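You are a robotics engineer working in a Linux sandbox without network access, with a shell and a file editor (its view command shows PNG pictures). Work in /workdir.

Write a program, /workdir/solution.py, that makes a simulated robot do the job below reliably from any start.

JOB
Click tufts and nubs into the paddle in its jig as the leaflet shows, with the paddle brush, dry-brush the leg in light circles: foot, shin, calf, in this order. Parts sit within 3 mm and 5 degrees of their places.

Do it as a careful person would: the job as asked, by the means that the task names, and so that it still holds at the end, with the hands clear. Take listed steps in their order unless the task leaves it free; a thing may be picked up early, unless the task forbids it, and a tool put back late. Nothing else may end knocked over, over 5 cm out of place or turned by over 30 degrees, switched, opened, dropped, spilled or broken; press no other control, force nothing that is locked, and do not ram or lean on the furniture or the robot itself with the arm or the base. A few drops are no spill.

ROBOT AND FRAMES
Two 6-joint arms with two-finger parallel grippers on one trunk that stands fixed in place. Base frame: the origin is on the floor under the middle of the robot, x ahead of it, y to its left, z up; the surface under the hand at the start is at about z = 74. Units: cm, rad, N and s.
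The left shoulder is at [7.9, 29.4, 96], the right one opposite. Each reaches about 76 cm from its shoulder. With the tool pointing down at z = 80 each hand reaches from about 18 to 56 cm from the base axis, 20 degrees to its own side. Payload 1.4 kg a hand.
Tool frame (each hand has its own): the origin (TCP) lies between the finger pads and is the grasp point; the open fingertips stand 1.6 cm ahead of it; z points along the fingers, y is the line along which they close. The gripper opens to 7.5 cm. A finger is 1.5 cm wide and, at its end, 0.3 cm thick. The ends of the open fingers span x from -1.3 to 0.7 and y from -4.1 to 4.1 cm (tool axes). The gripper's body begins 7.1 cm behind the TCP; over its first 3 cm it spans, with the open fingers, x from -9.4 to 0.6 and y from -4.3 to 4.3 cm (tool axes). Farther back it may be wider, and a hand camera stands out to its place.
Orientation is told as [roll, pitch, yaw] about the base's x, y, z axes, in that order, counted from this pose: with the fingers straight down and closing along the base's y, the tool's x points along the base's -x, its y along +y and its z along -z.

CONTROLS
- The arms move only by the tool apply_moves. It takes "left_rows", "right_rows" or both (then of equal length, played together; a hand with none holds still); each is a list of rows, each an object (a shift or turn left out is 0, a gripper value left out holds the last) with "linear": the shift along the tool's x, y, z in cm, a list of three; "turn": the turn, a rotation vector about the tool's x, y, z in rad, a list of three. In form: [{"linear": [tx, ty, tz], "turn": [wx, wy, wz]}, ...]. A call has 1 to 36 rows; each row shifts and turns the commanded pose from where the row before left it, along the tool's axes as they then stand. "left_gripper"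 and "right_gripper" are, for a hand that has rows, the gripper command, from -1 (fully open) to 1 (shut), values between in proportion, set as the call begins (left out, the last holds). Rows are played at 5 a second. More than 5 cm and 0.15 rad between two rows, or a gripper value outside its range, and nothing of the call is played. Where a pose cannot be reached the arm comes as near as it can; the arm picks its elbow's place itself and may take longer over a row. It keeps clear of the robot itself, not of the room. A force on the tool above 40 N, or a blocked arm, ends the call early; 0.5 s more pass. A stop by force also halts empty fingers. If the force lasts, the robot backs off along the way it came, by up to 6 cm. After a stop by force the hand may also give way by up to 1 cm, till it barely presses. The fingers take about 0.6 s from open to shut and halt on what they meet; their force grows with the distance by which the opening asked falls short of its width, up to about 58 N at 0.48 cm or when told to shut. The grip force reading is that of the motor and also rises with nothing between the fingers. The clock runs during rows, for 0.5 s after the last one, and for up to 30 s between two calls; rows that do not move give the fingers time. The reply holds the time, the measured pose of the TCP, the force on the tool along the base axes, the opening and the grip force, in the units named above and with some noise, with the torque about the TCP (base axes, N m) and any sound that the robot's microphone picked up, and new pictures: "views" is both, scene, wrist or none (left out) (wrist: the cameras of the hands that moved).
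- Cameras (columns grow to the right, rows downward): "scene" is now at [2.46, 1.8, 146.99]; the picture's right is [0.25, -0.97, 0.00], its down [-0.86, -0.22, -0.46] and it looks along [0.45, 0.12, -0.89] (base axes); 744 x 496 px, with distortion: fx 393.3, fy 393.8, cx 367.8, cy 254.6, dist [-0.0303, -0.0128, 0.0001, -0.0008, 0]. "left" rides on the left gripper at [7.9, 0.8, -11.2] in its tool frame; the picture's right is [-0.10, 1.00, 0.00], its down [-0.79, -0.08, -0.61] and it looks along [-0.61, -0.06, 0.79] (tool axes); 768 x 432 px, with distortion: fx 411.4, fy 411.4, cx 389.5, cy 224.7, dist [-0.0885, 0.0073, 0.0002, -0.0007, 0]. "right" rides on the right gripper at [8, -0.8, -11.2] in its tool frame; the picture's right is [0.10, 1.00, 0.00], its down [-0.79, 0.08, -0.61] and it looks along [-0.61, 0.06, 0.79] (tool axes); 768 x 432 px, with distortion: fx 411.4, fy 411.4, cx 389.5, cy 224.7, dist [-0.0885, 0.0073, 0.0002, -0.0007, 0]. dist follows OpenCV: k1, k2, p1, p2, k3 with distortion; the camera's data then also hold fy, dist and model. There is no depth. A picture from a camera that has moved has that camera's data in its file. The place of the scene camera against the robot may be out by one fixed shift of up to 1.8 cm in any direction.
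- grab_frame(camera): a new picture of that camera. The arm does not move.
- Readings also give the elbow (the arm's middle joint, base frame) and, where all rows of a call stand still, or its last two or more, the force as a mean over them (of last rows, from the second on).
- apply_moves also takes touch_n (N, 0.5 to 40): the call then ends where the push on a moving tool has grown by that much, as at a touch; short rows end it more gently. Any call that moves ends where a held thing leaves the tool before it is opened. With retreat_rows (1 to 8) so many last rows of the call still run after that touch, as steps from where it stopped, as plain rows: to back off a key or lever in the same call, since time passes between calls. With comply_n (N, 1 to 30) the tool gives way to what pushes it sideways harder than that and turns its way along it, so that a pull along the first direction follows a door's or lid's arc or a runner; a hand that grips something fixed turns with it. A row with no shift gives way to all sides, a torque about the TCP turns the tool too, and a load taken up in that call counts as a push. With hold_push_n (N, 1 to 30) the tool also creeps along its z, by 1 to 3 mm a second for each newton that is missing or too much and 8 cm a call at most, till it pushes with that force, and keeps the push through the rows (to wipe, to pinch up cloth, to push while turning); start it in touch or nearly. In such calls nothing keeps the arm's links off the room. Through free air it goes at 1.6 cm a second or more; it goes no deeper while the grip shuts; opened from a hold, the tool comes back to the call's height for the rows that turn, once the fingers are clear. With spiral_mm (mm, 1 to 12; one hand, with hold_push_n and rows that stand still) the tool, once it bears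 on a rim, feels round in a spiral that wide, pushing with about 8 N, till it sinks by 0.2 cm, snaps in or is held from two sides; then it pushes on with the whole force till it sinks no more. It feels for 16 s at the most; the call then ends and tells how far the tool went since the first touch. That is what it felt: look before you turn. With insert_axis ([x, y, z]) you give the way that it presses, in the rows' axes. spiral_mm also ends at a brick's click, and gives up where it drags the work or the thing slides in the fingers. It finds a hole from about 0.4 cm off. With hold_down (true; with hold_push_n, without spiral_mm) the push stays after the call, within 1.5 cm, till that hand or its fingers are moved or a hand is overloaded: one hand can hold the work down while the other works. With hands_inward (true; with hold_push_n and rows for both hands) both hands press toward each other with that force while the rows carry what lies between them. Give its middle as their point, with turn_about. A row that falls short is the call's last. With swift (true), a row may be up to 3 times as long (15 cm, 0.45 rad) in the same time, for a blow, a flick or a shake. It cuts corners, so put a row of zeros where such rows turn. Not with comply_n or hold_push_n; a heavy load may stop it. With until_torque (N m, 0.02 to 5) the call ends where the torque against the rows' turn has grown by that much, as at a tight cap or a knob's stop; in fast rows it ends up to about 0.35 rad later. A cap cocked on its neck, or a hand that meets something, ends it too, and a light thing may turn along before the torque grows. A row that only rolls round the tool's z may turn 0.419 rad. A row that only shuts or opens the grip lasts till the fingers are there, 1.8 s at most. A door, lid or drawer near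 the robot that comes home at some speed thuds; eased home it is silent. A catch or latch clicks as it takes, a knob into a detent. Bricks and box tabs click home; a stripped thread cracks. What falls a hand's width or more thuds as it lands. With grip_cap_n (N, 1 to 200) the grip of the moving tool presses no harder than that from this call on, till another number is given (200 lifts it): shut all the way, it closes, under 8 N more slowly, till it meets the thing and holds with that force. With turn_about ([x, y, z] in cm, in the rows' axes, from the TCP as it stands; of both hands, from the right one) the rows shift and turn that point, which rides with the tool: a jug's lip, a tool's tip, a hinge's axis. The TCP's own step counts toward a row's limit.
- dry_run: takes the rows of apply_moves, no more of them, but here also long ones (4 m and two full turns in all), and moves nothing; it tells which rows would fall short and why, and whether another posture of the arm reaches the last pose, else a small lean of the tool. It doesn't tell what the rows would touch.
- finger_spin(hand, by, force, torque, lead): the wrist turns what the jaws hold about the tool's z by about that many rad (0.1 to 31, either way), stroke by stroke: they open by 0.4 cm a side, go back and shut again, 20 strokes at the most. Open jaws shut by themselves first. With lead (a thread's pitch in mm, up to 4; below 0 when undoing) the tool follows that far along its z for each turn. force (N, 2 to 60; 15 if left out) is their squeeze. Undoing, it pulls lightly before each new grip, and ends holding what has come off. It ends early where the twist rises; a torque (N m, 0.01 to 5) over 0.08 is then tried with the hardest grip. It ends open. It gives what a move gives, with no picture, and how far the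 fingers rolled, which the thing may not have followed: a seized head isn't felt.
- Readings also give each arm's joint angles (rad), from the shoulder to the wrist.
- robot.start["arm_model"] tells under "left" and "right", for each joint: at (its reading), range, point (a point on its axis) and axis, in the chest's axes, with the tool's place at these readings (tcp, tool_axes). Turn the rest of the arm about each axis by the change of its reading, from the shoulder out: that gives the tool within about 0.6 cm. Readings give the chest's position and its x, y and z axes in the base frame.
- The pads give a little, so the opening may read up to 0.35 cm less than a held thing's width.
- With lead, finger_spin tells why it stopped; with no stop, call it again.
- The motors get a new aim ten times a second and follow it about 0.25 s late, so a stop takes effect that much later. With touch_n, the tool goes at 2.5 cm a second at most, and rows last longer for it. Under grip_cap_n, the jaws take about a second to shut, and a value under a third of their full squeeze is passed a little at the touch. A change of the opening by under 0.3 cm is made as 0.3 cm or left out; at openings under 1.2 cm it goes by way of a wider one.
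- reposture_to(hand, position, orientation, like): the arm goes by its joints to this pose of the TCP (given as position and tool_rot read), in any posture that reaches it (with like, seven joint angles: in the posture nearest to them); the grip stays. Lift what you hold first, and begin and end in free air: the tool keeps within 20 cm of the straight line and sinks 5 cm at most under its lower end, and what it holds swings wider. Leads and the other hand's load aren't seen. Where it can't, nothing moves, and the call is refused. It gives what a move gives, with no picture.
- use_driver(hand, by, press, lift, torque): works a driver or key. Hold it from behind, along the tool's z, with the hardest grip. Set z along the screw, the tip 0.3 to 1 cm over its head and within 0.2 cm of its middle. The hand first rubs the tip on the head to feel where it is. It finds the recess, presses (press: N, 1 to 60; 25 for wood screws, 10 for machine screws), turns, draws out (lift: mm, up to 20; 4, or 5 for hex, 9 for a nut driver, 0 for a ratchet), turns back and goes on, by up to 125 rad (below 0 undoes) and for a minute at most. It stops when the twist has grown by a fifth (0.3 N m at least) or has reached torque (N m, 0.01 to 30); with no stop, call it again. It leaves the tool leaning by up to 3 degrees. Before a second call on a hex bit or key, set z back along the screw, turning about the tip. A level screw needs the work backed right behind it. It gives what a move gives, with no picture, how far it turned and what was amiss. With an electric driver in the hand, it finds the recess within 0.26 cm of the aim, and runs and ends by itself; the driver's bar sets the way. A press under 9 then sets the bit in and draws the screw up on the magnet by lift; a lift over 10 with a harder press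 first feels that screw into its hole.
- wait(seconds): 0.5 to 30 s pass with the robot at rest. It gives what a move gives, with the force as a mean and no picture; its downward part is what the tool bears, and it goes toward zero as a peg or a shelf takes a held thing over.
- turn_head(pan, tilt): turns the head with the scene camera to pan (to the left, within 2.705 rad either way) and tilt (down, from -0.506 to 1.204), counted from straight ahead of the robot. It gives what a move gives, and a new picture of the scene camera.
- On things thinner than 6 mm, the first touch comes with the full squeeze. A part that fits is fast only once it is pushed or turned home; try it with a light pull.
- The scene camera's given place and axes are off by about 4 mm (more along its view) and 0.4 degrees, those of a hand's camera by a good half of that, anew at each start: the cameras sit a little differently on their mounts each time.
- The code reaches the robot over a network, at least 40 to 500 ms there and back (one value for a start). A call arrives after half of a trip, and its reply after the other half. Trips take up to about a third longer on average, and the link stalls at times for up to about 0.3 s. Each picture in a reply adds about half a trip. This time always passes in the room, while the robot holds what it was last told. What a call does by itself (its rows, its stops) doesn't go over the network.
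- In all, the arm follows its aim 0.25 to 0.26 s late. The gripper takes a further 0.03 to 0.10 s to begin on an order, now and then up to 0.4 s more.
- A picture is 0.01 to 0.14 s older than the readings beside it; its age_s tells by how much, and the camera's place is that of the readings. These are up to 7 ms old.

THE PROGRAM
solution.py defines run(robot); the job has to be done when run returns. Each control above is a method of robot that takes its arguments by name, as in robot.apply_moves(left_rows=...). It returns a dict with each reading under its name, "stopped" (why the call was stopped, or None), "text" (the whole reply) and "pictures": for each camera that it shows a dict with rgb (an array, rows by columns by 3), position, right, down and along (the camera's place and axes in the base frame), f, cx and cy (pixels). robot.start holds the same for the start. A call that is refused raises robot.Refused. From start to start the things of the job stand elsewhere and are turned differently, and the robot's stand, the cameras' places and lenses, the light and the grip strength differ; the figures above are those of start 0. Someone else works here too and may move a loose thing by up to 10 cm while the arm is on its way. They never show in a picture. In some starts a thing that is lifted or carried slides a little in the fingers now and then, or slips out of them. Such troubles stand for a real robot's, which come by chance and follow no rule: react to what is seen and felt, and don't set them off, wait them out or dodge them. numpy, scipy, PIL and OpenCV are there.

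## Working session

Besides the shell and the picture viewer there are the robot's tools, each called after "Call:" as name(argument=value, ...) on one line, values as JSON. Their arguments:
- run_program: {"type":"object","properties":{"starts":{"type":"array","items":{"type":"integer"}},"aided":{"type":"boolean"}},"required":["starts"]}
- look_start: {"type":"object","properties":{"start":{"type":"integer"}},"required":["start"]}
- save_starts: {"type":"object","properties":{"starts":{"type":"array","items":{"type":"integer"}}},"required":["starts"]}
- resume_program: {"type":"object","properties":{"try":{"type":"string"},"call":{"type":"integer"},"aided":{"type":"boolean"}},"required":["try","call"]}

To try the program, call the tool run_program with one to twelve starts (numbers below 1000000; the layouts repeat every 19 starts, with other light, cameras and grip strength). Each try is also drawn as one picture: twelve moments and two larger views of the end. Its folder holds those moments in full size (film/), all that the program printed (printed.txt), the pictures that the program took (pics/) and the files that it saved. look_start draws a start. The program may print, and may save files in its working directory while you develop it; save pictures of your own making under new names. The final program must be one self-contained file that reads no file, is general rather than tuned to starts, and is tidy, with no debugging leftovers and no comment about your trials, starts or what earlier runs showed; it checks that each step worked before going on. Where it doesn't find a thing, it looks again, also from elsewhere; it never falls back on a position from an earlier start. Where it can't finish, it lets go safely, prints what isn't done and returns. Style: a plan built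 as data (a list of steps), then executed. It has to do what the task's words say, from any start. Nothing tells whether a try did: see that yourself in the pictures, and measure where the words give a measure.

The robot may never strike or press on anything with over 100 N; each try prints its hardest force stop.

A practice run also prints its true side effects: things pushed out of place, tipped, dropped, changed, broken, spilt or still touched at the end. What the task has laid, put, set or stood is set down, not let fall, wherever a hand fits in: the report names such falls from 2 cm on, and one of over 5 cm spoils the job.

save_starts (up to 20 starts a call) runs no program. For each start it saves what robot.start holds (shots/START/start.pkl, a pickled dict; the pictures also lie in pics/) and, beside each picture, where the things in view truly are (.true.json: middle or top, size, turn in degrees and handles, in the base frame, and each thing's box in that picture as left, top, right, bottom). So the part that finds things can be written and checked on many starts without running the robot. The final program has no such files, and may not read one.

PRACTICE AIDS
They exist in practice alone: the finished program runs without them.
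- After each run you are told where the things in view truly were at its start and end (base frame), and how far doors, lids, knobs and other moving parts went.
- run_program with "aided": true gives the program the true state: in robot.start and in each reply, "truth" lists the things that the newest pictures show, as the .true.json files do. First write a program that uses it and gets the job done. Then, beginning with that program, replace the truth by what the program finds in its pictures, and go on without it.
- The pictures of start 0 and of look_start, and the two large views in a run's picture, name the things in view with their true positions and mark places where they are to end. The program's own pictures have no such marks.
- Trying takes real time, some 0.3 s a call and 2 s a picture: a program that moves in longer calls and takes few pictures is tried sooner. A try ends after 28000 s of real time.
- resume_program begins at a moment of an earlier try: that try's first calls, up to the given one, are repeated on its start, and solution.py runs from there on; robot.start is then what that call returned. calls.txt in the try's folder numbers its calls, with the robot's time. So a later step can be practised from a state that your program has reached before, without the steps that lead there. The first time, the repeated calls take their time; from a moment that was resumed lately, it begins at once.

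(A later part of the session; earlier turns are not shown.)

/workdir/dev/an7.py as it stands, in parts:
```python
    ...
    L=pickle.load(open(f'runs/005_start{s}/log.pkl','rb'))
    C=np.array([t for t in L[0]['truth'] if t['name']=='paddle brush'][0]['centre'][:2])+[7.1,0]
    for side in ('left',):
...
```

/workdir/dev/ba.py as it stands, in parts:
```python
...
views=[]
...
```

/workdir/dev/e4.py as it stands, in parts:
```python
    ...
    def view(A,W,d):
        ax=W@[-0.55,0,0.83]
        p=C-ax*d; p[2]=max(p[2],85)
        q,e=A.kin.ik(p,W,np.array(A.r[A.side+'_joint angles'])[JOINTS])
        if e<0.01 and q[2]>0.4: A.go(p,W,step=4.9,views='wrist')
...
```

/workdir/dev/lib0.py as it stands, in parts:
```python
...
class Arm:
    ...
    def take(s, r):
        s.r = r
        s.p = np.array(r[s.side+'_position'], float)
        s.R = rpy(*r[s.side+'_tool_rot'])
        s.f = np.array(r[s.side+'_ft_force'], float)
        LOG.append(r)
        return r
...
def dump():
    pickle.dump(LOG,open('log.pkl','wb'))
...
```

```bash
cd /workdir
cat > dev/p1_geometry.py <<'EOF'
"""Assemble the paddle brush in its jig, dry-brush the practice leg, put the brush back.

The arms' readings are off by degrees, so every fine move is guided by a hand camera:
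outlines of a small 3D model are fitted to the picture. Lengths are in cm. The working
frame is the board's: origin under the middle of the jig, x toward the paddle's tip,
z the height above the floor.
"""
from collections import namedtuple

import cv2
import numpy as np
from scipy.optimize import linear_sum_assignment
from scipy.spatial.transform import Rotation


class Failed(Exception):
    """A step could not be done."""


# ---------------------------------------------------------------- poses

UP = np.array([0.0, 0.0, 1.0])
TOOL_DOWN = np.diag([-1.0, 1.0, -1.0])
norm = np.linalg.norm


def rot(vector):
    return cv2.Rodrigues(np.array(vector, float))[0]


def rotvec(matrix):
    return Rotation.from_matrix(matrix).as_rotvec()


def pose(place=(0, 0, 0), axes=np.eye(3)):
    out = np.eye(4)
    out[:3, :3], out[:3, 3] = axes, place
    return out


def inverse(frame):
    return pose(-frame[:3, :3].T @ frame[:3, 3], frame[:3, :3].T)


def apply(frame, points):
    return np.asarray(points, float) @ frame[:3, :3].T + frame[:3, 3]


def moved(frame, change):
    """The frame shifted by change[:3] and turned about its own origin by change[3:]."""
    return pose(frame[:3, 3] + change[:3], rot(change[3:]) @ frame[:3, :3])


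def gap(start, goal):
    """The change with which moved() takes start to goal."""
    return np.r_[goal[:3, 3] - start[:3, 3], rotvec(goal[:3, :3] @ start[:3, :3].T)]


def raised(frame, height):
    return pose(UP * height) @ frame


def tool_axes(heading, tilt):
    """Fingers closing level, pointing down and leaning by tilt toward the heading."""
    return rot(UP * heading) @ rot([0, -tilt, 0]) @ TOOL_DOWN


def heading_of(vector):
    return float(np.arctan2(vector[1], vector[0]))


def angle_between(a, b):
    return float(np.arctan2(norm(np.cross(a, b)), np.dot(a, b)))


# ---------------------------------------------------------------- the things' shapes

BOARD_Z, PLATE_Z, FACE_Z = 75.4, 76.6, 78.2   # tops of the board, of rack and jig, of the paddle
PEG = 0.7                                     # length of a part's peg
HEIGHT = {"nub": 2.6, "pale": 3.3, "dark": 3.3}
WIDTH = {"nub": 1.4, "pale": 1.8, "dark": 1.8}
HOLES = {
    "middle far": (2.2, 0), "middle": (0, 0), "middle near": (-2.2, 0), "tip": (4.95, 0),
    "first left": (3.56, 1.83), "first right": (3.56, -1.83),
    "second left": (1.29, 2.52), "second right": (1.29, -2.52),
    "third left": (-1.12, 2.48), "third right": (-1.12, -2.48),
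    "fourth left": (-3.33, 1.70), "fourth right": (-3.33, -1.70),
}
SOCKETS = [(x, y) for x in (-14.4, -6.9, 0.6) for y in (-11.5, -17.0, -22.5, -28.0)]
IN_JIG = pose((0, 0, FACE_Z))                 # the paddle's frame lies on its face
COLOUR = {
    "wood": (215, 175, 115), "hole": (35, 25, 22), "plate": (115, 115, 113),
    "shade": (55, 57, 58), "board": (170, 190, 205), "brass": (165, 120, 35),
    "pale": (195, 175, 120), "dark": (60, 40, 35), "nub": (30, 125, 115), "finger": (45, 43, 40),
}

# A convex piece: its corner points, its colour and how far its outline is trusted.
Solid = namedtuple("Solid", "name points colour trust")


def ring(x, y, z, rx, ry=None, count=28):
    turn = np.arange(count) * 2 * np.pi / count
    return np.c_[x + rx * np.cos(turn), y + (ry or rx) * np.sin(turn), np.full(count, z)]


def rounded(x0, x1, y0, y1, z, radius):
    """Points round a rectangle with rounded corners, also along its sides."""
    xs, ys = np.linspace(x0 + radius, x1 - radius, 16), np.linspace(y0 + radius, y1 - radius, 16)
    corners = [ring(x, y, z, radius, count=16) for x in xs[[0, -1]] for y in ys[[0, -1]]]
    sides = [(x, y, z) for x in xs for y in (y0, y1)] + [(x, y, z) for x in (x0, x1) for y in ys]
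    return np.vstack(corners + [sides])


def turned(*profile):
    return np.vstack([ring(0, 0, z, radius) for z, radius in profile])


def placed(solids, frame, name=None):
    return [s._replace(points=apply(frame, s.points), name=s.name if name is None else name) for s in solids]


def masking(solids):
    return [s._replace(trust=0) for s in solids]


def tuft_solids(kind):
    return [Solid("peg", turned((0, 0.42), (0.1, 0.5), (PEG, 0.5)), "brass", 1),
            Solid("ferrule", turned((PEG, 0.7), (1.3, 0.7)), "brass", 1),
            Solid("head", turned((1.3, 0.64), (3.25, 0.9)), kind, 0.4)]


PART = {   # a part's frame lies on the end of its peg
    "pale": tuft_solids("pale"), "dark": tuft_solids("dark"),
    "nub": [Solid("peg", turned((0, 0.42), (0.1, 0.5), (PEG, 0.5)), "nub", 1),
            Solid("head", turned((PEG, 0.68), (2.0, 0.68), (2.35, 0.55), (2.6, 0.2)), "nub", 1)],
}
RACK, JIG = (-17.4, 3.6, -30.75, -8.75), (-7.5, 7.5, -5.0, 5.0)
BOARD = (
    [Solid("rack side", np.vstack([rounded(*RACK, z, 1.0) for z in (BOARD_Z, PLATE_Z - 0.1)]), "shade", 0),
     Solid("jig side", np.vstack([rounded(*JIG, z, 0.2) for z in (BOARD_Z, PLATE_Z - 0.1)]), "shade", 0),
     Solid("rack", rounded(*RACK, PLATE_Z - 0.1, 1.0), "plate", 0.4),
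     Solid("jig", rounded(*JIG, PLATE_Z - 0.1, 0.2), "plate", 0.4)]
    + [Solid("socket", ring(x, y, PLATE_Z - 0.05, 0.6), "shade", 0.7) for x, y in SOCKETS]
    + [Solid("pin", turned((PLATE_Z, 0.36), (77.5, 0.36)) + (x, y, 0), "brass", 0.7)
       for x in (-4.4, 4.4) for y in (-3.5, 3.5)])
PADDLE = (
    [Solid("handle", np.vstack([rounded(-20.35, -5, -half, half, z, 0.4)
                                for z, half in ((-0.05, 0.9), (-0.4, 1.2), (-1.2, 1.2), (-1.55, 0.9))]), "wood", 0.3),
     Solid("paddle", np.vstack([ring(0, 0, z, 6.15 - inset, 3.95 - inset, 64)
                                for z, inset in ((0, 0.25), (-0.25, 0), (-1.3, 0), (-1.6, 0.3))]), "wood", 0.5)]
    + [Solid("hole " + name, ring(x, y, 0, 0.64), "hole", 1) for name, (x, y) in HOLES.items()])


def finger_solids(opening):
    """The gripper in its tool frame, from cross sections (z, back x, front x, thickness)."""
    sections = [(1.55, -0.55, 0.55, 0.2), (1.0, -1.3, 0.85, 0.33), (0.4, -1.75, 1.0, 0.45),
                (-1.4, -2.95, 1.05, 0.85), (-5.4, -5.6, 1.2, 2.4), (-9.0, -8.0, 1.2, 2.4)]
    solids = []
    for side in (-1, 1):
        for name, pieces, trust in (("fingertip", sections[:4], 1), ("finger", sections[3:], 0)):
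            points = [(x, side * (opening / 2 + y), z) for z, back, front, thick in pieces
                      for x in (back, front) for y in (0, thick)]
            solids.append(Solid(name, np.array(points), "finger", trust))
    body = [(x, y, z) for x in (-9, 1.2) for y in (-4, 4) for z in (-6.6, -9)]
    return solids + [Solid("body", np.array(body, float), "finger", 0)]


EOF
cat > dev/p2_vision.py <<'EOF'
# ---------------------------------------------------------------- fitting outlines to pictures

CHANNELS = np.array([[0.25, 0.25, 0.25], [0.7, 0, -0.7], [0.45, -0.9, 0.45]], np.float32)
EDGE = 3.0    # the slope of colour, per pixel, from which an edge counts

# Samples of a model's visible outlines, with the change of colour expected across each.
Outline = namedtuple("Outline", "points pixels normals contrast trust owner")
# A fitted pose, the share of the outline that was found, and that share and its count by name.
Fit = namedtuple("Fit", "frame support by_name")


class View:
    """A picture with its distortion taken out."""

    def __init__(self, picture):
        self.focal = np.array([picture["f"], picture.get("fy", picture["f"])])
        self.centre = np.array([picture["cx"], picture["cy"]])
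        matrix = np.array([[self.focal[0], 0, self.centre[0]], [0, self.focal[1], self.centre[1]], [0, 0, 1]])
        self.rgb = cv2.undistort(np.ascontiguousarray(picture["rgb"], np.uint8), matrix,
                                 np.array(picture.get("dist", np.zeros(5)), float))
        self.size = np.array(self.rgb.shape[1::-1])
        axes = np.array([picture["right"], picture["down"], picture["along"]], float).T
        self.frame = pose(picture["position"], Rotation.from_matrix(axes).as_matrix())
        self.colours = cv2.GaussianBlur(cv2.transform(self.rgb.astype(np.float32), CHANNELS), (0, 0), 0.9)

    def project(self, points):
        return points[..., :2] / points[..., 2:] * self.focal + self.centre

    def rays(self, pixels):
        flat = (np.asarray(pixels, float) - self.centre) / self.focal
        return np.concatenate([flat, np.ones(flat.shape[:-1] + (1,))], -1)

    def inside(self, pixels, margin=5):
        return np.all((pixels >= margin) & (pixels < self.size - margin), -1)

    def sample(self, pixels):
        return cv2.remap(self.colours, pixels.astype(np.float32), None, cv2.INTER_LINEAR,
                         borderMode=cv2.BORDER_REPLICATE)

    def paint(self, solids):
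        """Paints solids (camera frame, hindmost first): who owns each pixel, and their hulls."""
        owners = np.full(self.rgb.shape[:2], len(solids), np.uint8)
        hulls = {}
        for index, solid in enumerate(solids):
            points = solid.points[solid.points[:, 2] > 1.5]
            if len(points) < 3:
                continue
            pixels = self.project(points)
            if np.any(pixels.max(0) < 0) or np.any(pixels.min(0) > self.size):
                continue
            hull = cv2.convexHull(pixels.astype(np.float32), returnPoints=False)[:, 0]
            cv2.fillConvexPoly(owners, np.round(pixels[hull] * 8).astype(np.int32), index, shift=3)
            hulls[index] = points[np.r_[hull, hull[0]]]
        return owners, hulls

    def outline(self, solids, spacing, backdrop):
        owners, hulls = self.paint(solids)
        rows = [np.zeros((0, 6))]
        for index, corners in hulls.items():
            if not solids[index].trust:
                continue
            pixels = self.project(corners)
            sides = np.diff(pixels, axis=0)
            lengths = norm(sides, axis=1) + 1e-9
            along = np.r_[0, np.cumsum(lengths)]
            at = np.arange(0.5, along[-1], spacing / solids[index].trust ** 0.5)
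            side = np.searchsorted(along, at) - 1
            share = ((at - along[side]) / lengths[side])[:, None]
            near, far = (1 - share) / corners[side, 2:], share / corners[side + 1, 2:]
            points = (near * corners[side] + far * corners[side + 1]) / (near + far)
            normals = sides[side, ::-1] * (1, -1) / lengths[side, None]
            rows.append(np.c_[points, normals, np.full(len(at), index)])
        rows = np.vstack(rows)
        rows = rows[self.inside(self.project(rows[:, :3]))]
        points, normals, owner = rows[:, :3], rows[:, 3:5], rows[:, 5].astype(int)
        pixels = self.project(points)
        inner, outer, beyond = (owners[tuple(np.round(pixels + normals * step).astype(int).T[::-1])]
                                for step in (-2, 2, 4))
        colours = np.array([COLOUR[s.colour] for s in solids] + [COLOUR[backdrop]]) @ CHANNELS.T
        contrast = colours[outer] - colours[owner]
        strength = norm(contrast, axis=1)
        keep = (inner == owner) & (strength > 25)
        for other in (outer, beyond):
            keep &= (other < owner) | (other == len(solids))
        trust = np.array([s.trust for s in solids])[owner]
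        return Outline(points[keep], pixels[keep], normals[keep],
                       contrast[keep] / strength[keep, None], trust[keep], owner[keep])

    def best_shift(self, outline, reach):
        """The shift in the picture that lays the outline on most edges."""
        pick = slice(None, None, 1 + len(outline.pixels) // 250)
        steps = np.arange(-reach, reach + 1, 3.0)
        shifts = np.stack(np.meshgrid(steps, steps), -1).reshape(-1, 2)
        at, across = outline.pixels[pick, None] + shifts, 2.5 * outline.normals[pick, None]
        change = np.einsum("nsc,nc->ns", self.sample(at + across) - self.sample(at - across), outline.contrast[pick])
        score = outline.trust[pick] @ np.clip(change, -10, 35)
        return shifts[np.argmax(score * (1 - 0.1 * (norm(shifts, axis=1) / reach) ** 2))]

    def edges(self, outline, reach, shift=0):
        """The best edge on each sample's normal, and whether it is a clear one."""
        steps = np.arange(-reach - 2, reach + 3.0)
        start = outline.pixels + shift
        profile = np.einsum("nsc,nc->ns", self.sample(start[:, None] + outline.normals[:, None] * steps[:, None]),
                            outline.contrast)
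        slope = (profile[:, 2:] - profile[:, :-2]) / 2
        before, here, after = slope[:, :-2], slope[:, 1:-1], slope[:, 2:]
        merit = np.where((here >= before) & (here > after), here, 0) / (1 + (steps[2:-2] / reach) ** 2)
        best = np.arange(len(start)), merit.argmax(1)
        bend = np.minimum(before[best] - 2 * here[best] + after[best], -1e-3)
        offset = steps[2:-2][best[1]] + np.clip(0.5 * (before[best] - after[best]) / bend, -1, 1)
        return start + outline.normals * offset[:, None], (merit[best] > 0) & (here[best] > EDGE)

    def fit(self, solids, guess, freedom, reach=0, behind=(), front=(), spacing=4.0, backdrop="board"):
        """Fits a rigid model's pose (camera frame). The columns of freedom are the changes of
        the guess to be expected; behind and front are other solids, in the camera frame."""
        amounts = np.zeros(freedom.shape[1])
        frame = guess
        for stage, width in enumerate((7, 5, 3, 2)):
            scene = masking(behind) + placed(solids, frame) + masking(front)
            outline = self.outline(scene, spacing, backdrop)
            if len(outline.pixels) < 8:
                return Fit(guess, 0.0, {})
            shift = self.best_shift(outline, reach) if reach and stage == 0 else 0
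            targets, clear = self.edges(outline, width, shift)
            own = apply(inverse(frame), outline.points)
            for scale in (50.0, width / 2, width / 3, width / 3)[min(stage, 1):]:
                points = apply(frame, own)
                misses = np.sum((targets - self.project(points)) * outline.normals, 1)
                sideways = outline.normals * self.focal / points[:, 2:]
                pull = np.c_[sideways, -np.sum(sideways * points[:, :2], 1) / points[:, 2]]
                slopes = np.c_[pull, np.cross(points - frame[:3, 3], pull)] @ freedom
                weighted = slopes.T * (clear * outline.trust / (1 + (misses / scale) ** 2))
                amounts += np.linalg.solve(weighted @ slopes + np.eye(len(amounts)), weighted @ misses - amounts)
                frame = moved(guess, freedom @ amounts)
        found = clear & (np.abs(misses) < 1.5)
        names = [scene[index].name for index in outline.owner]
        by_name = {}
        for name in set(names):
            mine = found[[other == name for other in names]]
            by_name[name] = (float(mine.mean()), len(mine))
        return Fit(frame, float(np.average(found, weights=outline.trust)), by_name)


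def leeway(shift, turn, axes=np.eye(3), lever=(0, 0, 0)):
    """Freedom for View.fit: shifts along and turns about the axes; lever leads from the
    turns' pivot to the model's origin."""
    turns = axes * turn
    return np.block([[axes * shift, np.cross(turns.T, lever).T], [np.zeros((3, 3)), turns]])


def far_first(solids, eye):
    return sorted(solids, key=lambda s: -norm(s.points.mean(0) - eye))


EOF
cat > dev/dbg.py <<'EOF'
import pickle, json, sys, glob, time
from PIL import Image
for f in sorted(glob.glob('/workdir/dev/p[0-9]_*.py')): exec(compile(open(f).read(),f,'exec'))
np.set_printoptions(precision=2,suppress=True,linewidth=170,formatter={'float':lambda x:'%5.2f'%x})
def overlay(view,scene,s=2,backdrop='board',crop=None):
    o=view.outline(scene,4,backdrop); t,c=view.edges(o,2)
    im=cv2.resize(view.rgb,None,fx=s,fy=s,interpolation=cv2.INTER_CUBIC)
    for p,q,k in zip(o.pixels,t,c):
        cv2.circle(im,tuple(np.round((p+.5)*s-.5).astype(int).tolist()),1,(0,255,0) if k and norm(p-q)<1.5 else (255,0,0),-1)
    if crop: im=im[crop[1]*s:crop[3]*s,crop[0]*s:crop[2]*s]
    return im[::-1,::-1]
def readpose(r,side): return pose(r[side+'_position'],Rotation.from_euler('xyz',r[side+'_tool_rot']).as_matrix()@TOOL_DOWN)
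KINDS=['pale','dark','nub','dark','pale','dark','pale','nub','nub','pale','dark','pale']
def truth0(s,name='paddle brush'):
    return [t for c in ('left','scene') for t in json.load(open(f'/workdir/shots/{s%19}/pics/000_{c}.true.json'))['things'] if t['name']==name][0]
EOF
cat > dev/t1.py <<'EOF'
exec(open('dev/dbg.py').read())
D=[]
def track(r,side,C,skip=(),guess=None):
    v=View(r['pictures'][side]); tool=inverse(v.frame)@readpose(r,side)
    g=inverse(v.frame)@pose((*C,0)) if guess is None else guess
    eye=inverse(g)[:3,3]
    parts=[s for i,(k,xy) in enumerate(zip(KINDS,SOCKETS)) if i not in skip for s in placed(PART[k],pose((*xy,PLATE_Z-PEG)))]
    M=BOARD+placed(PADDLE,IN_JIG)+far_first(parts,eye)
    F=placed(finger_solids(r[side+'_opening']),tool)
    t=time.time()
    f=v.fit(M,g,leeway(1,.05,lever=g[:3,3]-tool[:3,3]),60,front=F)
    f=v.fit(M,f.frame,leeway(1,.05,lever=g[:3,3]-tool[:3,3]),9,front=F)
    ff=v.fit(finger_solids(r[side+'_opening']),tool,leeway(.15,.002),9,backdrop='plate')
    print(side,round(f.support,2),round(time.time()-t,2),gap(inverse(g),inverse(f.frame))*[1,1,1,57,57,57],'finger',round(ff.support,2),tool[:3,:3].T@gap(tool,ff.frame)[:3])
    if f.support>.5: D.append((r['pictures'][side],f.frame,ff.frame,r[side+'_opening'],skip))
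    return overlay(v,placed(M,f.frame)+placed(finger_solids(r[side+'_opening']),ff.frame))
L=pickle.load(open('runs/002_start0/log.pkl','rb'))
I=[track(r,'left',(46.4,15.3)) for r in L[8:14]]+[track(L[0],s,(46.4,15.3)) for s in ('left','right')]
L=[r for r in pickle.load(open('runs/004_start0/log.pkl','rb'))[2:] if 'left' in r['pictures']]
for i,sk in ((0,()),(1,()),(2,()),(4,(4,)),(14,(4,)),(17,(4,8))): I.append(track(L[i],'left',(46.4,15.3),sk))
for s in (4,5,14,15):
    for r in pickle.load(open(f'runs/005_start{s}/log.pkl','rb'))[3:11:1+(s>5)]: track(r,'left',np.array(truth0(s)['centre'][:2])+[7.1,0])
pickle.dump(D,open('dev/views.pkl','wb'))
Image.fromarray(np.vstack([I[3][100:],I[11][260:]])).save('v/a.png')
EOF
python3 dev/t1.py
```

```text
left 0.79 0.1 [ 0.33 -0.19 -0.08  1.38  0.55  0.48] finger 0.74 [-0.16  0.07 -0.76]
left 0.77 0.09 [ 0.37 -0.21  0.01  1.12  0.83  0.20] finger 0.73 [-0.14  0.04 -0.82]
left 0.79 0.09 [ 0.41 -0.31 -0.13  1.17  0.37  0.08] finger 0.63 [-0.13  0.08 -0.83]
left 0.78 0.11 [ 0.21 -0.32  0.32  1.98  0.95  0.70] finger 0.63 [ 0.18  0.13 -0.38]
left 0.7 0.09 [ 0.38 -0.03 -0.17  1.38  0.41  0.51] finger 0.67 [-0.15  0.05 -0.75]
left 0.77 0.07 [ 0.55 -0.39  0.32  1.14  0.56  0.54] finger 0.54 [ 0.11  0.09 -0.42]
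left 0.79 0.11 [ 0.13 -0.29  0.10  1.24  0.39  0.51] finger 0.73 [-0.13  0.07 -0.78]
right 0.84 0.1 [-0.06 -0.76  0.04  0.40  1.40  2.67] finger 0.69 [-0.09 -0.05 -0.07]
left 0.78 0.1 [ 0.25 -0.07  0.14  1.11  1.33  0.92] finger 0.64 [-0.07  0.04 -0.48]
left 0.67 0.1 [ 0.13 -0.08 -0.07  1.30  0.63  0.31] finger 0.74 [ 0.22  0.06 -0.23]
left 0.6 0.11 [ 0.17 -0.10 -0.07  1.33  0.59  0.48] finger 0.76 [-0.16  0.04 -0.57]
left 0.72 0.09 [ 0.22  0.01 -0.19  1.31  0.73  0.51] finger 0.52 [-0.25  0.01 -0.13]
left 0.51 0.08 [ 0.15 -0.05 -0.24  0.76  0.66  0.91] finger 0.62 [-0.08  0.01 -0.53]
left 0.5 0.08 [ 0.04 -0.13 -0.30  1.08  0.67  1.04] finger 0.52 [-0.23  0.02 -0.18]
left 0.73 0.1 [ 1.08  0.36  0.81  2.40  5.79  2.18] finger 0.72 [ 0.10 -0.22 -0.23]
left 0.81 0.09 [ 1.19  0.99 -0.39  2.84  4.51  2.19] finger 0.42 [-0.02 -0.22 -0.35]
left 0.87 0.08 [ 1.52  0.86 -0.55  1.80  5.58  2.28] finger 0.45 [ 0.13 -0.20 -0.25]
left 0.75 0.08 [ 1.34  0.86  0.49  3.19  3.65  2.33] finger 0.68 [ 0.13 -0.21 -0.21]
left 0.78 0.1 [ 0.80  0.19  0.94  0.46  6.60  2.14] finger 0.47 [ 0.12 -0.20 -0.25]
left 0.82 0.1 [ 0.58  0.79 -0.11  1.35  6.36  2.30] finger 0.72 [-0.27 -0.15 -0.76]
left 0.68 0.09 [ 0.48  0.85 -0.13  1.11  6.16  1.62] finger 0.72 [ 0.11 -0.18 -0.21]
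left 0.7 0.09 [ 0.81  0.79  0.29  1.50  5.64  1.92] finger 0.6 [ 0.14 -0.22 -0.24]
left 0.72 0.09 [ 0.24 -0.69 -0.11 -0.17 -0.10  4.19] finger 0.55 [ 0.19  0.16 -0.65]
left 0.85 0.07 [ 0.97 -0.20 -0.37 -0.30 -1.75  4.02] finger 0.42 [-0.04 -0.04  0.24]
left 0.86 0.07 [ 1.04  0.31 -0.16  0.09 -0.72  3.99] finger 0.41 [-0.09  0.28 -0.10]
left 0.72 0.07 [ 0.43 -0.65 -0.88 -0.53 -2.75  3.82] finger 0.52 [ 0.20  0.16 -0.51]
left 0.77 0.12 [ 0.04 -0.72  0.39  0.48  1.62  3.83] finger 0.45 [ 0.03 -0.03  0.20]
left 0.8 0.11 [-0.91 -0.03  0.05  0.32  1.11  4.31] finger 0.66 [ 0.03  0.16 -0.88]
left 0.68 0.1 [-0.07 -0.67  0.08 -2.00  0.95  3.03] finger 0.5 [ 0.05 -0.04  0.31]
left 0.71 0.11 [ 0.23 -0.77 -0.04 -1.55 -0.31  3.75] finger 0.44 [ 0.05 -0.00  0.05]
left 0.74 0.1 [ 0.16  0.69  0.24 -1.57  0.88 -3.75] finger 0.62 [ 0.11  0.21 -0.09]
left 0.87 0.08 [-0.36  0.53  0.54 -2.20  0.48 -3.41] finger 0.56 [ 0.09  0.17 -0.17]
left 0.77 0.11 [ 0.43  0.54 -0.16 -1.75 -1.89 -2.78] finger 0.51 [ 0.15  0.26 -0.15]
left 0.68 0.12 [ 0.17  0.75  0.10  0.80  0.14 -3.93] finger 0.57 [ 0.16  0.26 -0.12]
left 0.74 0.09 [ 1.40  0.18  0.80  4.85  6.57 -1.45] finger 0.7 [-0.17 -0.03 -0.63]
left 0.87 0.07 [ 0.80  0.16 -1.24  4.41  6.31 -1.49] finger 0.58 [-0.10 -0.00 -0.62]
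left 0.79 0.11 [ 1.27 -0.26  0.97  3.16  6.41 -1.10] finger 0.68 [-0.15 -0.02 -0.61]
left 0.7 0.09 [ 0.99  0.55 -0.13  5.15  6.64 -0.36] finger 0.65 [ 0.16 -0.05 -0.21]
```

View /workdir/v/a.png

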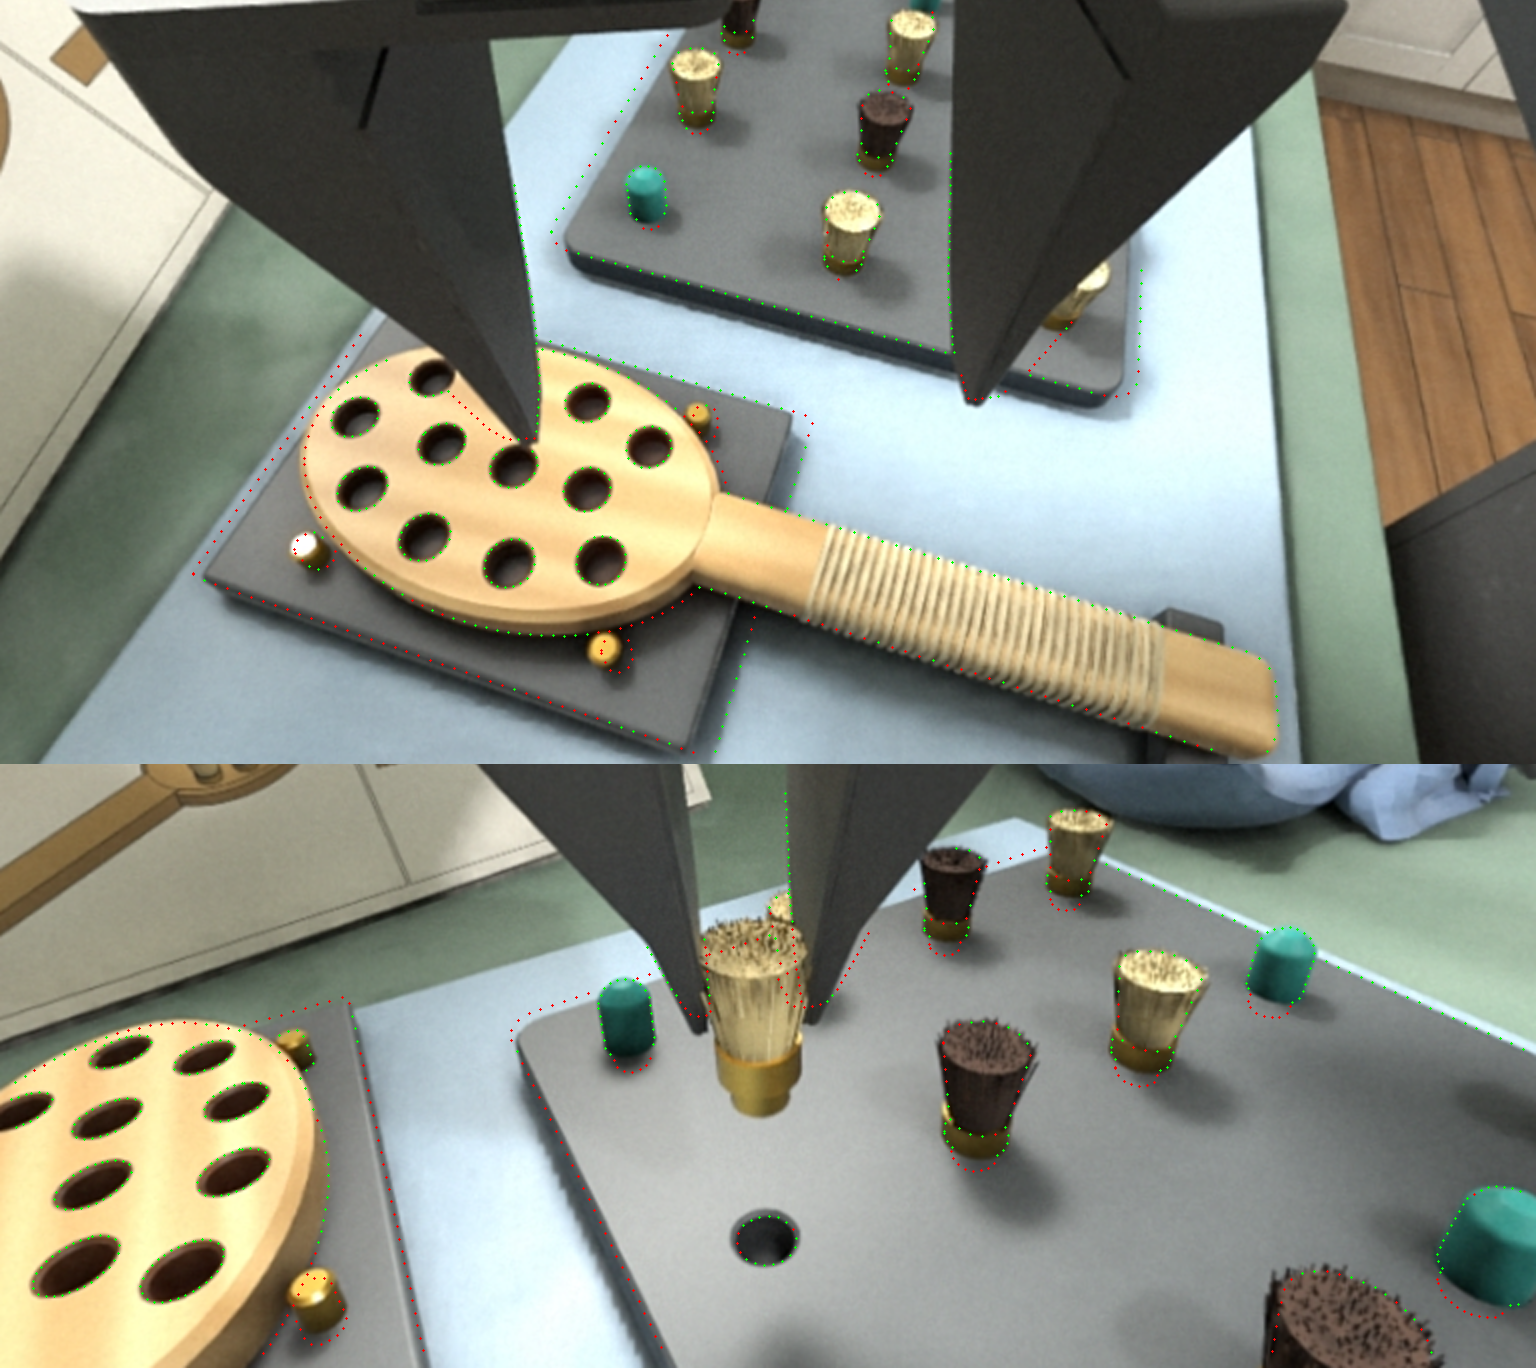

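```bash
cd /workdir; cat > dev/refine.py <<'EOF'
def hulldist(v,pts,targets):
    pts=pts[pts[:,2]>1.5]; px=v.project(pts); h=cv2.convexHull(px.astype(np.float32),returnPoints=False)[:,0]
    P=px[np.r_[h,h[0]]]; s=np.diff(P,axis=0); l=norm(s,axis=1); k=l>1e-3; n=(s[:,::-1]*(1,-1))[k]/l[k,None]
    return (targets@n.T-np.sum(n*P[:-1][k],1)).max(1)
def refine(P,views,model,widths=(7,5,3,2,2),sig=.3,pw=1e-3):
    """views: list of [View, frame, front, info, backdrop]; model(P,info,frame)->solids"""
    keys=list(P); P=dict(P); P0=dict(P); F0=[w[1] for w in views]
    for width in widths:
        H=np.eye(len(keys))/sig**2; b=np.array([P0[k]-P[k] for k in keys])/sig**2; back=[]; tot=[]
        for w,f0 in zip(views,F0):
            v,fr,front,info,bd=w
            M=model(P,info,fr); o=v.outline(placed(M,fr)+masking(front),4,bd); t,c=v.edges(o,width)
            ids=np.unique(o.owner)
            def res(M1,fr1,base=None):
                out=np.zeros(len(t)) if base is None else base.copy()
                for i in ids:
                    if base is not None and np.array_equal(M1[i].points,M[i].points): continue
                    out[o.owner==i]=hulldist(v,apply(fr1,M1[i].points),t[o.owner==i])
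                return out
            r=res(M,fr)
            A=np.array([(res(model({**P,k:P[k]+.005},info,fr),fr,r)-r)/.005 for k in keys]).T
            B=np.array([(res(M,moved(fr,e*1e-4))-r)/1e-4 for e in np.eye(6)]).T
            W=c*o.trust/(1+(r/(width/2.5))**2); tot.append(np.mean(c&(abs(r)<1)))
            Pw=np.diag(np.ones(6)*pw); d0=gap(f0,fr)
            Hb=np.linalg.inv((B.T*W)@B+Pw); AB=(A.T*W)@B; gb=-(B.T*W)@r-Pw@d0
            H+=(A.T*W)@A-AB@Hb@AB.T; b+=-(A.T*W)@r-AB@Hb@gb; back.append((Hb,AB,gb))
        d=np.linalg.solve(H,b)
        for k,x in zip(keys,d): P[k]+=x
        for w,(Hb,AB,gb) in zip(views,back): w[1]=moved(w[1],Hb@(gb-AB.T@d))
        print(width,np.mean(tot).round(3),flush=True)
    print({k:round(float(x),3) for k,x in P.items()}); return P
EOF
cat > dev/t2.py <<'EOF'
exec(open('dev/dbg.py').read()); exec(open('dev/refine.py').read())
import functools
rounded=functools.lru_cache(None)(rounded); ring=functools.lru_cache(None)(ring); turned=functools.lru_cache(None)(turned)
D=pickle.load(open('dev/views.pkl','rb'))
views=[[View(p),fr@IN_JIG,placed(finger_solids(op),ff)+placed(finger_solids(op+.8),ff@pose((0,0,.4))),sk,'board'] for p,fr,ff,op,sk in D[:12]+D[14:]]
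P=dict(hx=4.95,hy=2.52,hr=.64,sx=0,sy=0,r0=-17.1,r1=3.3,r2=-30.75,r3=-8.75,rz=76.5,rr=1,j0=-7.1,j1=7.1,jy=5,jz=76.5,px=4.2,py=3.5,pr=.36,pz=77.5,a=6.15,b=3.95,cx=0,i0=.25,i1=.3,hw=1.2,he=-20.35,ht=-.05,hb=-1.55,fr=.7,fz=.7,ft=1.3,cb=.64,ct=.9,cz=3.25,nr=.68,n0=.7,n1=2.,n2=.55,n3=.2,nt=2.6,sr=.6,sz=76.55)
def model(P,skip,fr):
    p=namedtuple('p',P)(**P) if 0 else type('p',(),P)
    R=(p.r0,p.r1,p.r2,p.r3); J=(p.j0,p.j1,-p.jy,p.jy); S=[(x+p.sx,y+p.sy) for x,y in SOCKETS]
    B=([Solid("rack side", np.vstack([rounded(*R, z, p.rr) for z in (BOARD_Z, p.rz)]), "shade", 0),
     Solid("jig side", np.vstack([rounded(*J, z, 0.2) for z in (BOARD_Z, p.jz)]), "shade", 0),
     Solid("rack", rounded(*R, p.rz, p.rr), "plate", 0.4), Solid("jig", rounded(*J, p.jz, 0.2), "plate", 0.4)]
    + [Solid("socket", ring(x, y, p.sz, p.sr), "shade", 0.7) for x, y in S]
    + [Solid("pin", turned((PLATE_Z, p.pr), (p.pz, p.pr)) + (x, y, 0), "brass", 0.7) for x in (-p.px, p.px) for y in (-p.py, p.py)])
    PD=([Solid("handle", np.vstack([rounded(p.he, -5, -half, half, z, 0.4) for z, half in ((p.ht, p.hw-.3), (-0.4, p.hw), (-1.2, p.hw), (p.hb, p.hw-.3))]), "wood", 0.3),
     Solid("paddle", np.vstack([ring(p.cx, 0, z, p.a - inset, p.b - inset, 64) for z, inset in ((0, p.i0), (-0.25, 0), (-1.3, 0), (-1.6, p.i1))]), "wood", 0.5)]
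    + [Solid("hole", ring(x*p.hx/4.95, y*p.hy/2.52, 0, p.hr), "hole", 1) for name, (x, y) in HOLES.items()])
    eye=inverse(fr)[:2,3]; parts=[]
    for i in sorted(range(12),key=lambda i:-norm(eye-SOCKETS[i])):
        if i in skip: continue
        k=KINDS[i]; o=np.array([*S[i],75.9-78.2])
        parts+=[Solid("head", turned((p.n0, p.nr), (p.n1, p.nr), (2.35, p.n2), (p.nt, p.n3))+o, "nub", 1)] if k=='nub' else [Solid("ferrule", turned((p.fz, p.fr), (p.ft, p.fr))+o, "brass", 1),Solid("head", turned((p.ft, p.cb), (p.cz, p.ct))+o, k, 0.4)]
    return [s._replace(points=s.points-(0,0,78.2)) for s in B]+PD+parts
refine(P,views,model,(9,7,5,4,3,2,2,2))
EOF
cat > dev/t3.py <<'EOF'
exec(open('dev/dbg.py').read()); exec(open('dev/refine.py').read())
P=dict(tz=1.55,t0=.25,t1=.4,t2=.55,t3=1.0,b0=-.55,b1=-1.3,b3=-2.95,kz=-1.4)
def model(P,opening,fr=None):
    p=type('p',(),P)
    sec=[(p.tz,p.b0,.55,p.t0),(1.0,p.b1,.85,p.t1),(.4,-1.5,1.0,p.t2),(p.kz,p.b3,1.05,p.t3),(-5.4,-5.6,1.2,2.6),(-9,-8,1.2,2.6)]
    return [Solid(n,np.array([(x,side*(opening/2+y),z) for z,b,f,t in pc for x in (b,f) for y in (0,t)]),'finger',tr) for side in (-1,1) for n,pc,tr in (('tip',sec[:4],1),('f',sec[3:],0))]
views=[];T=[]
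for s in range(19):
    r=pickle.load(open(f'shots/{s}/start.pkl','rb'))
    for side in ('left','right'):
        v=View(r['pictures'][side]); tool=inverse(v.frame)@readpose(r,side)
        f=v.fit(model(P,7.49),tool,leeway(np.array([.15,.15,.003]),.0001),12,backdrop='plate')
        views.append([v,f.frame,[],7.49,'plate']); T.append(tool)
P=refine(P,views,model,(5,4,3,3,2,2,2),sig=.15,pw=np.array([10,10,70,1e5,1e5,1e5]))
G=np.array([gap(t,w[1]) for t,w in zip(T,views)]); print(G.mean(0),G.std(0))
Image.fromarray(np.vstack([np.hstack([overlay(w[0],placed(model(P,7.49),w[1]),2,'plate',(230,140,560,280)) for w in views[i:i+2]]) for i in (0,8)])).save('v/a.png')
EOF
export OMP_NUM_THREADS=1; python3 dev/t2.py > /tmp/t2.txt 2>&1 & python3 dev/t3.py; wait; cat /tmp/t2.txt
```

```text
5 0.409
4 0.521
3 0.553
3 0.589
2 0.612
2 0.616
2 0.616
{'tz': 1.495, 't0': 0.17, 't1': 0.558, 't2': 0.553, 't3': 0.928, 'b0': -0.464, 'b1': -0.985, 'b3': -2.716, 'kz': -1.345}
[ 0.03  0.04  0.01 -0.00 -0.00 -0.00] [ 0.12  0.20  0.21  0.00  0.00  0.00]
9 0.665
7 0.805
5 0.821
4 0.837
3 0.843
2 0.848
2 0.85
2 0.85
{'hx': 4.932, 'hy': 2.534, 'hr': 0.64, 'sx': 0.107, 'sy': -0.003, 'r0': -16.744, 'r1': 3.223, 'r2': -30.805, 'r3': -8.868, 'rz': 76.474, 'rr': 0.762, 'j0': -6.741, 'j1': 7.157, 'jy': 4.95, 'jz': 76.552, 'px': 4.089, 'py': 3.525, 'pr': 0.367, 'pz': 77.441, 'a': 6.06, 'b': 3.96, 'cx': 0.204, 'i0': 0.232, 'i1': 0.312, 'hw': 1.215, 'he': -20.127, 'ht': 0.052, 'hb': -1.54, 'fr': 0.733, 'fz': 0.699, 'ft': 1.408, 'cb': 0.693, 'ct': 0.932, 'cz': 3.246, 'nr': 0.688, 'n0': 0.681, 'n1': 2.12, 'n2': 0.535, 'n3': 0.374, 'nt': 2.502, 'sr': 0.69, 'sz': 76.608}
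```

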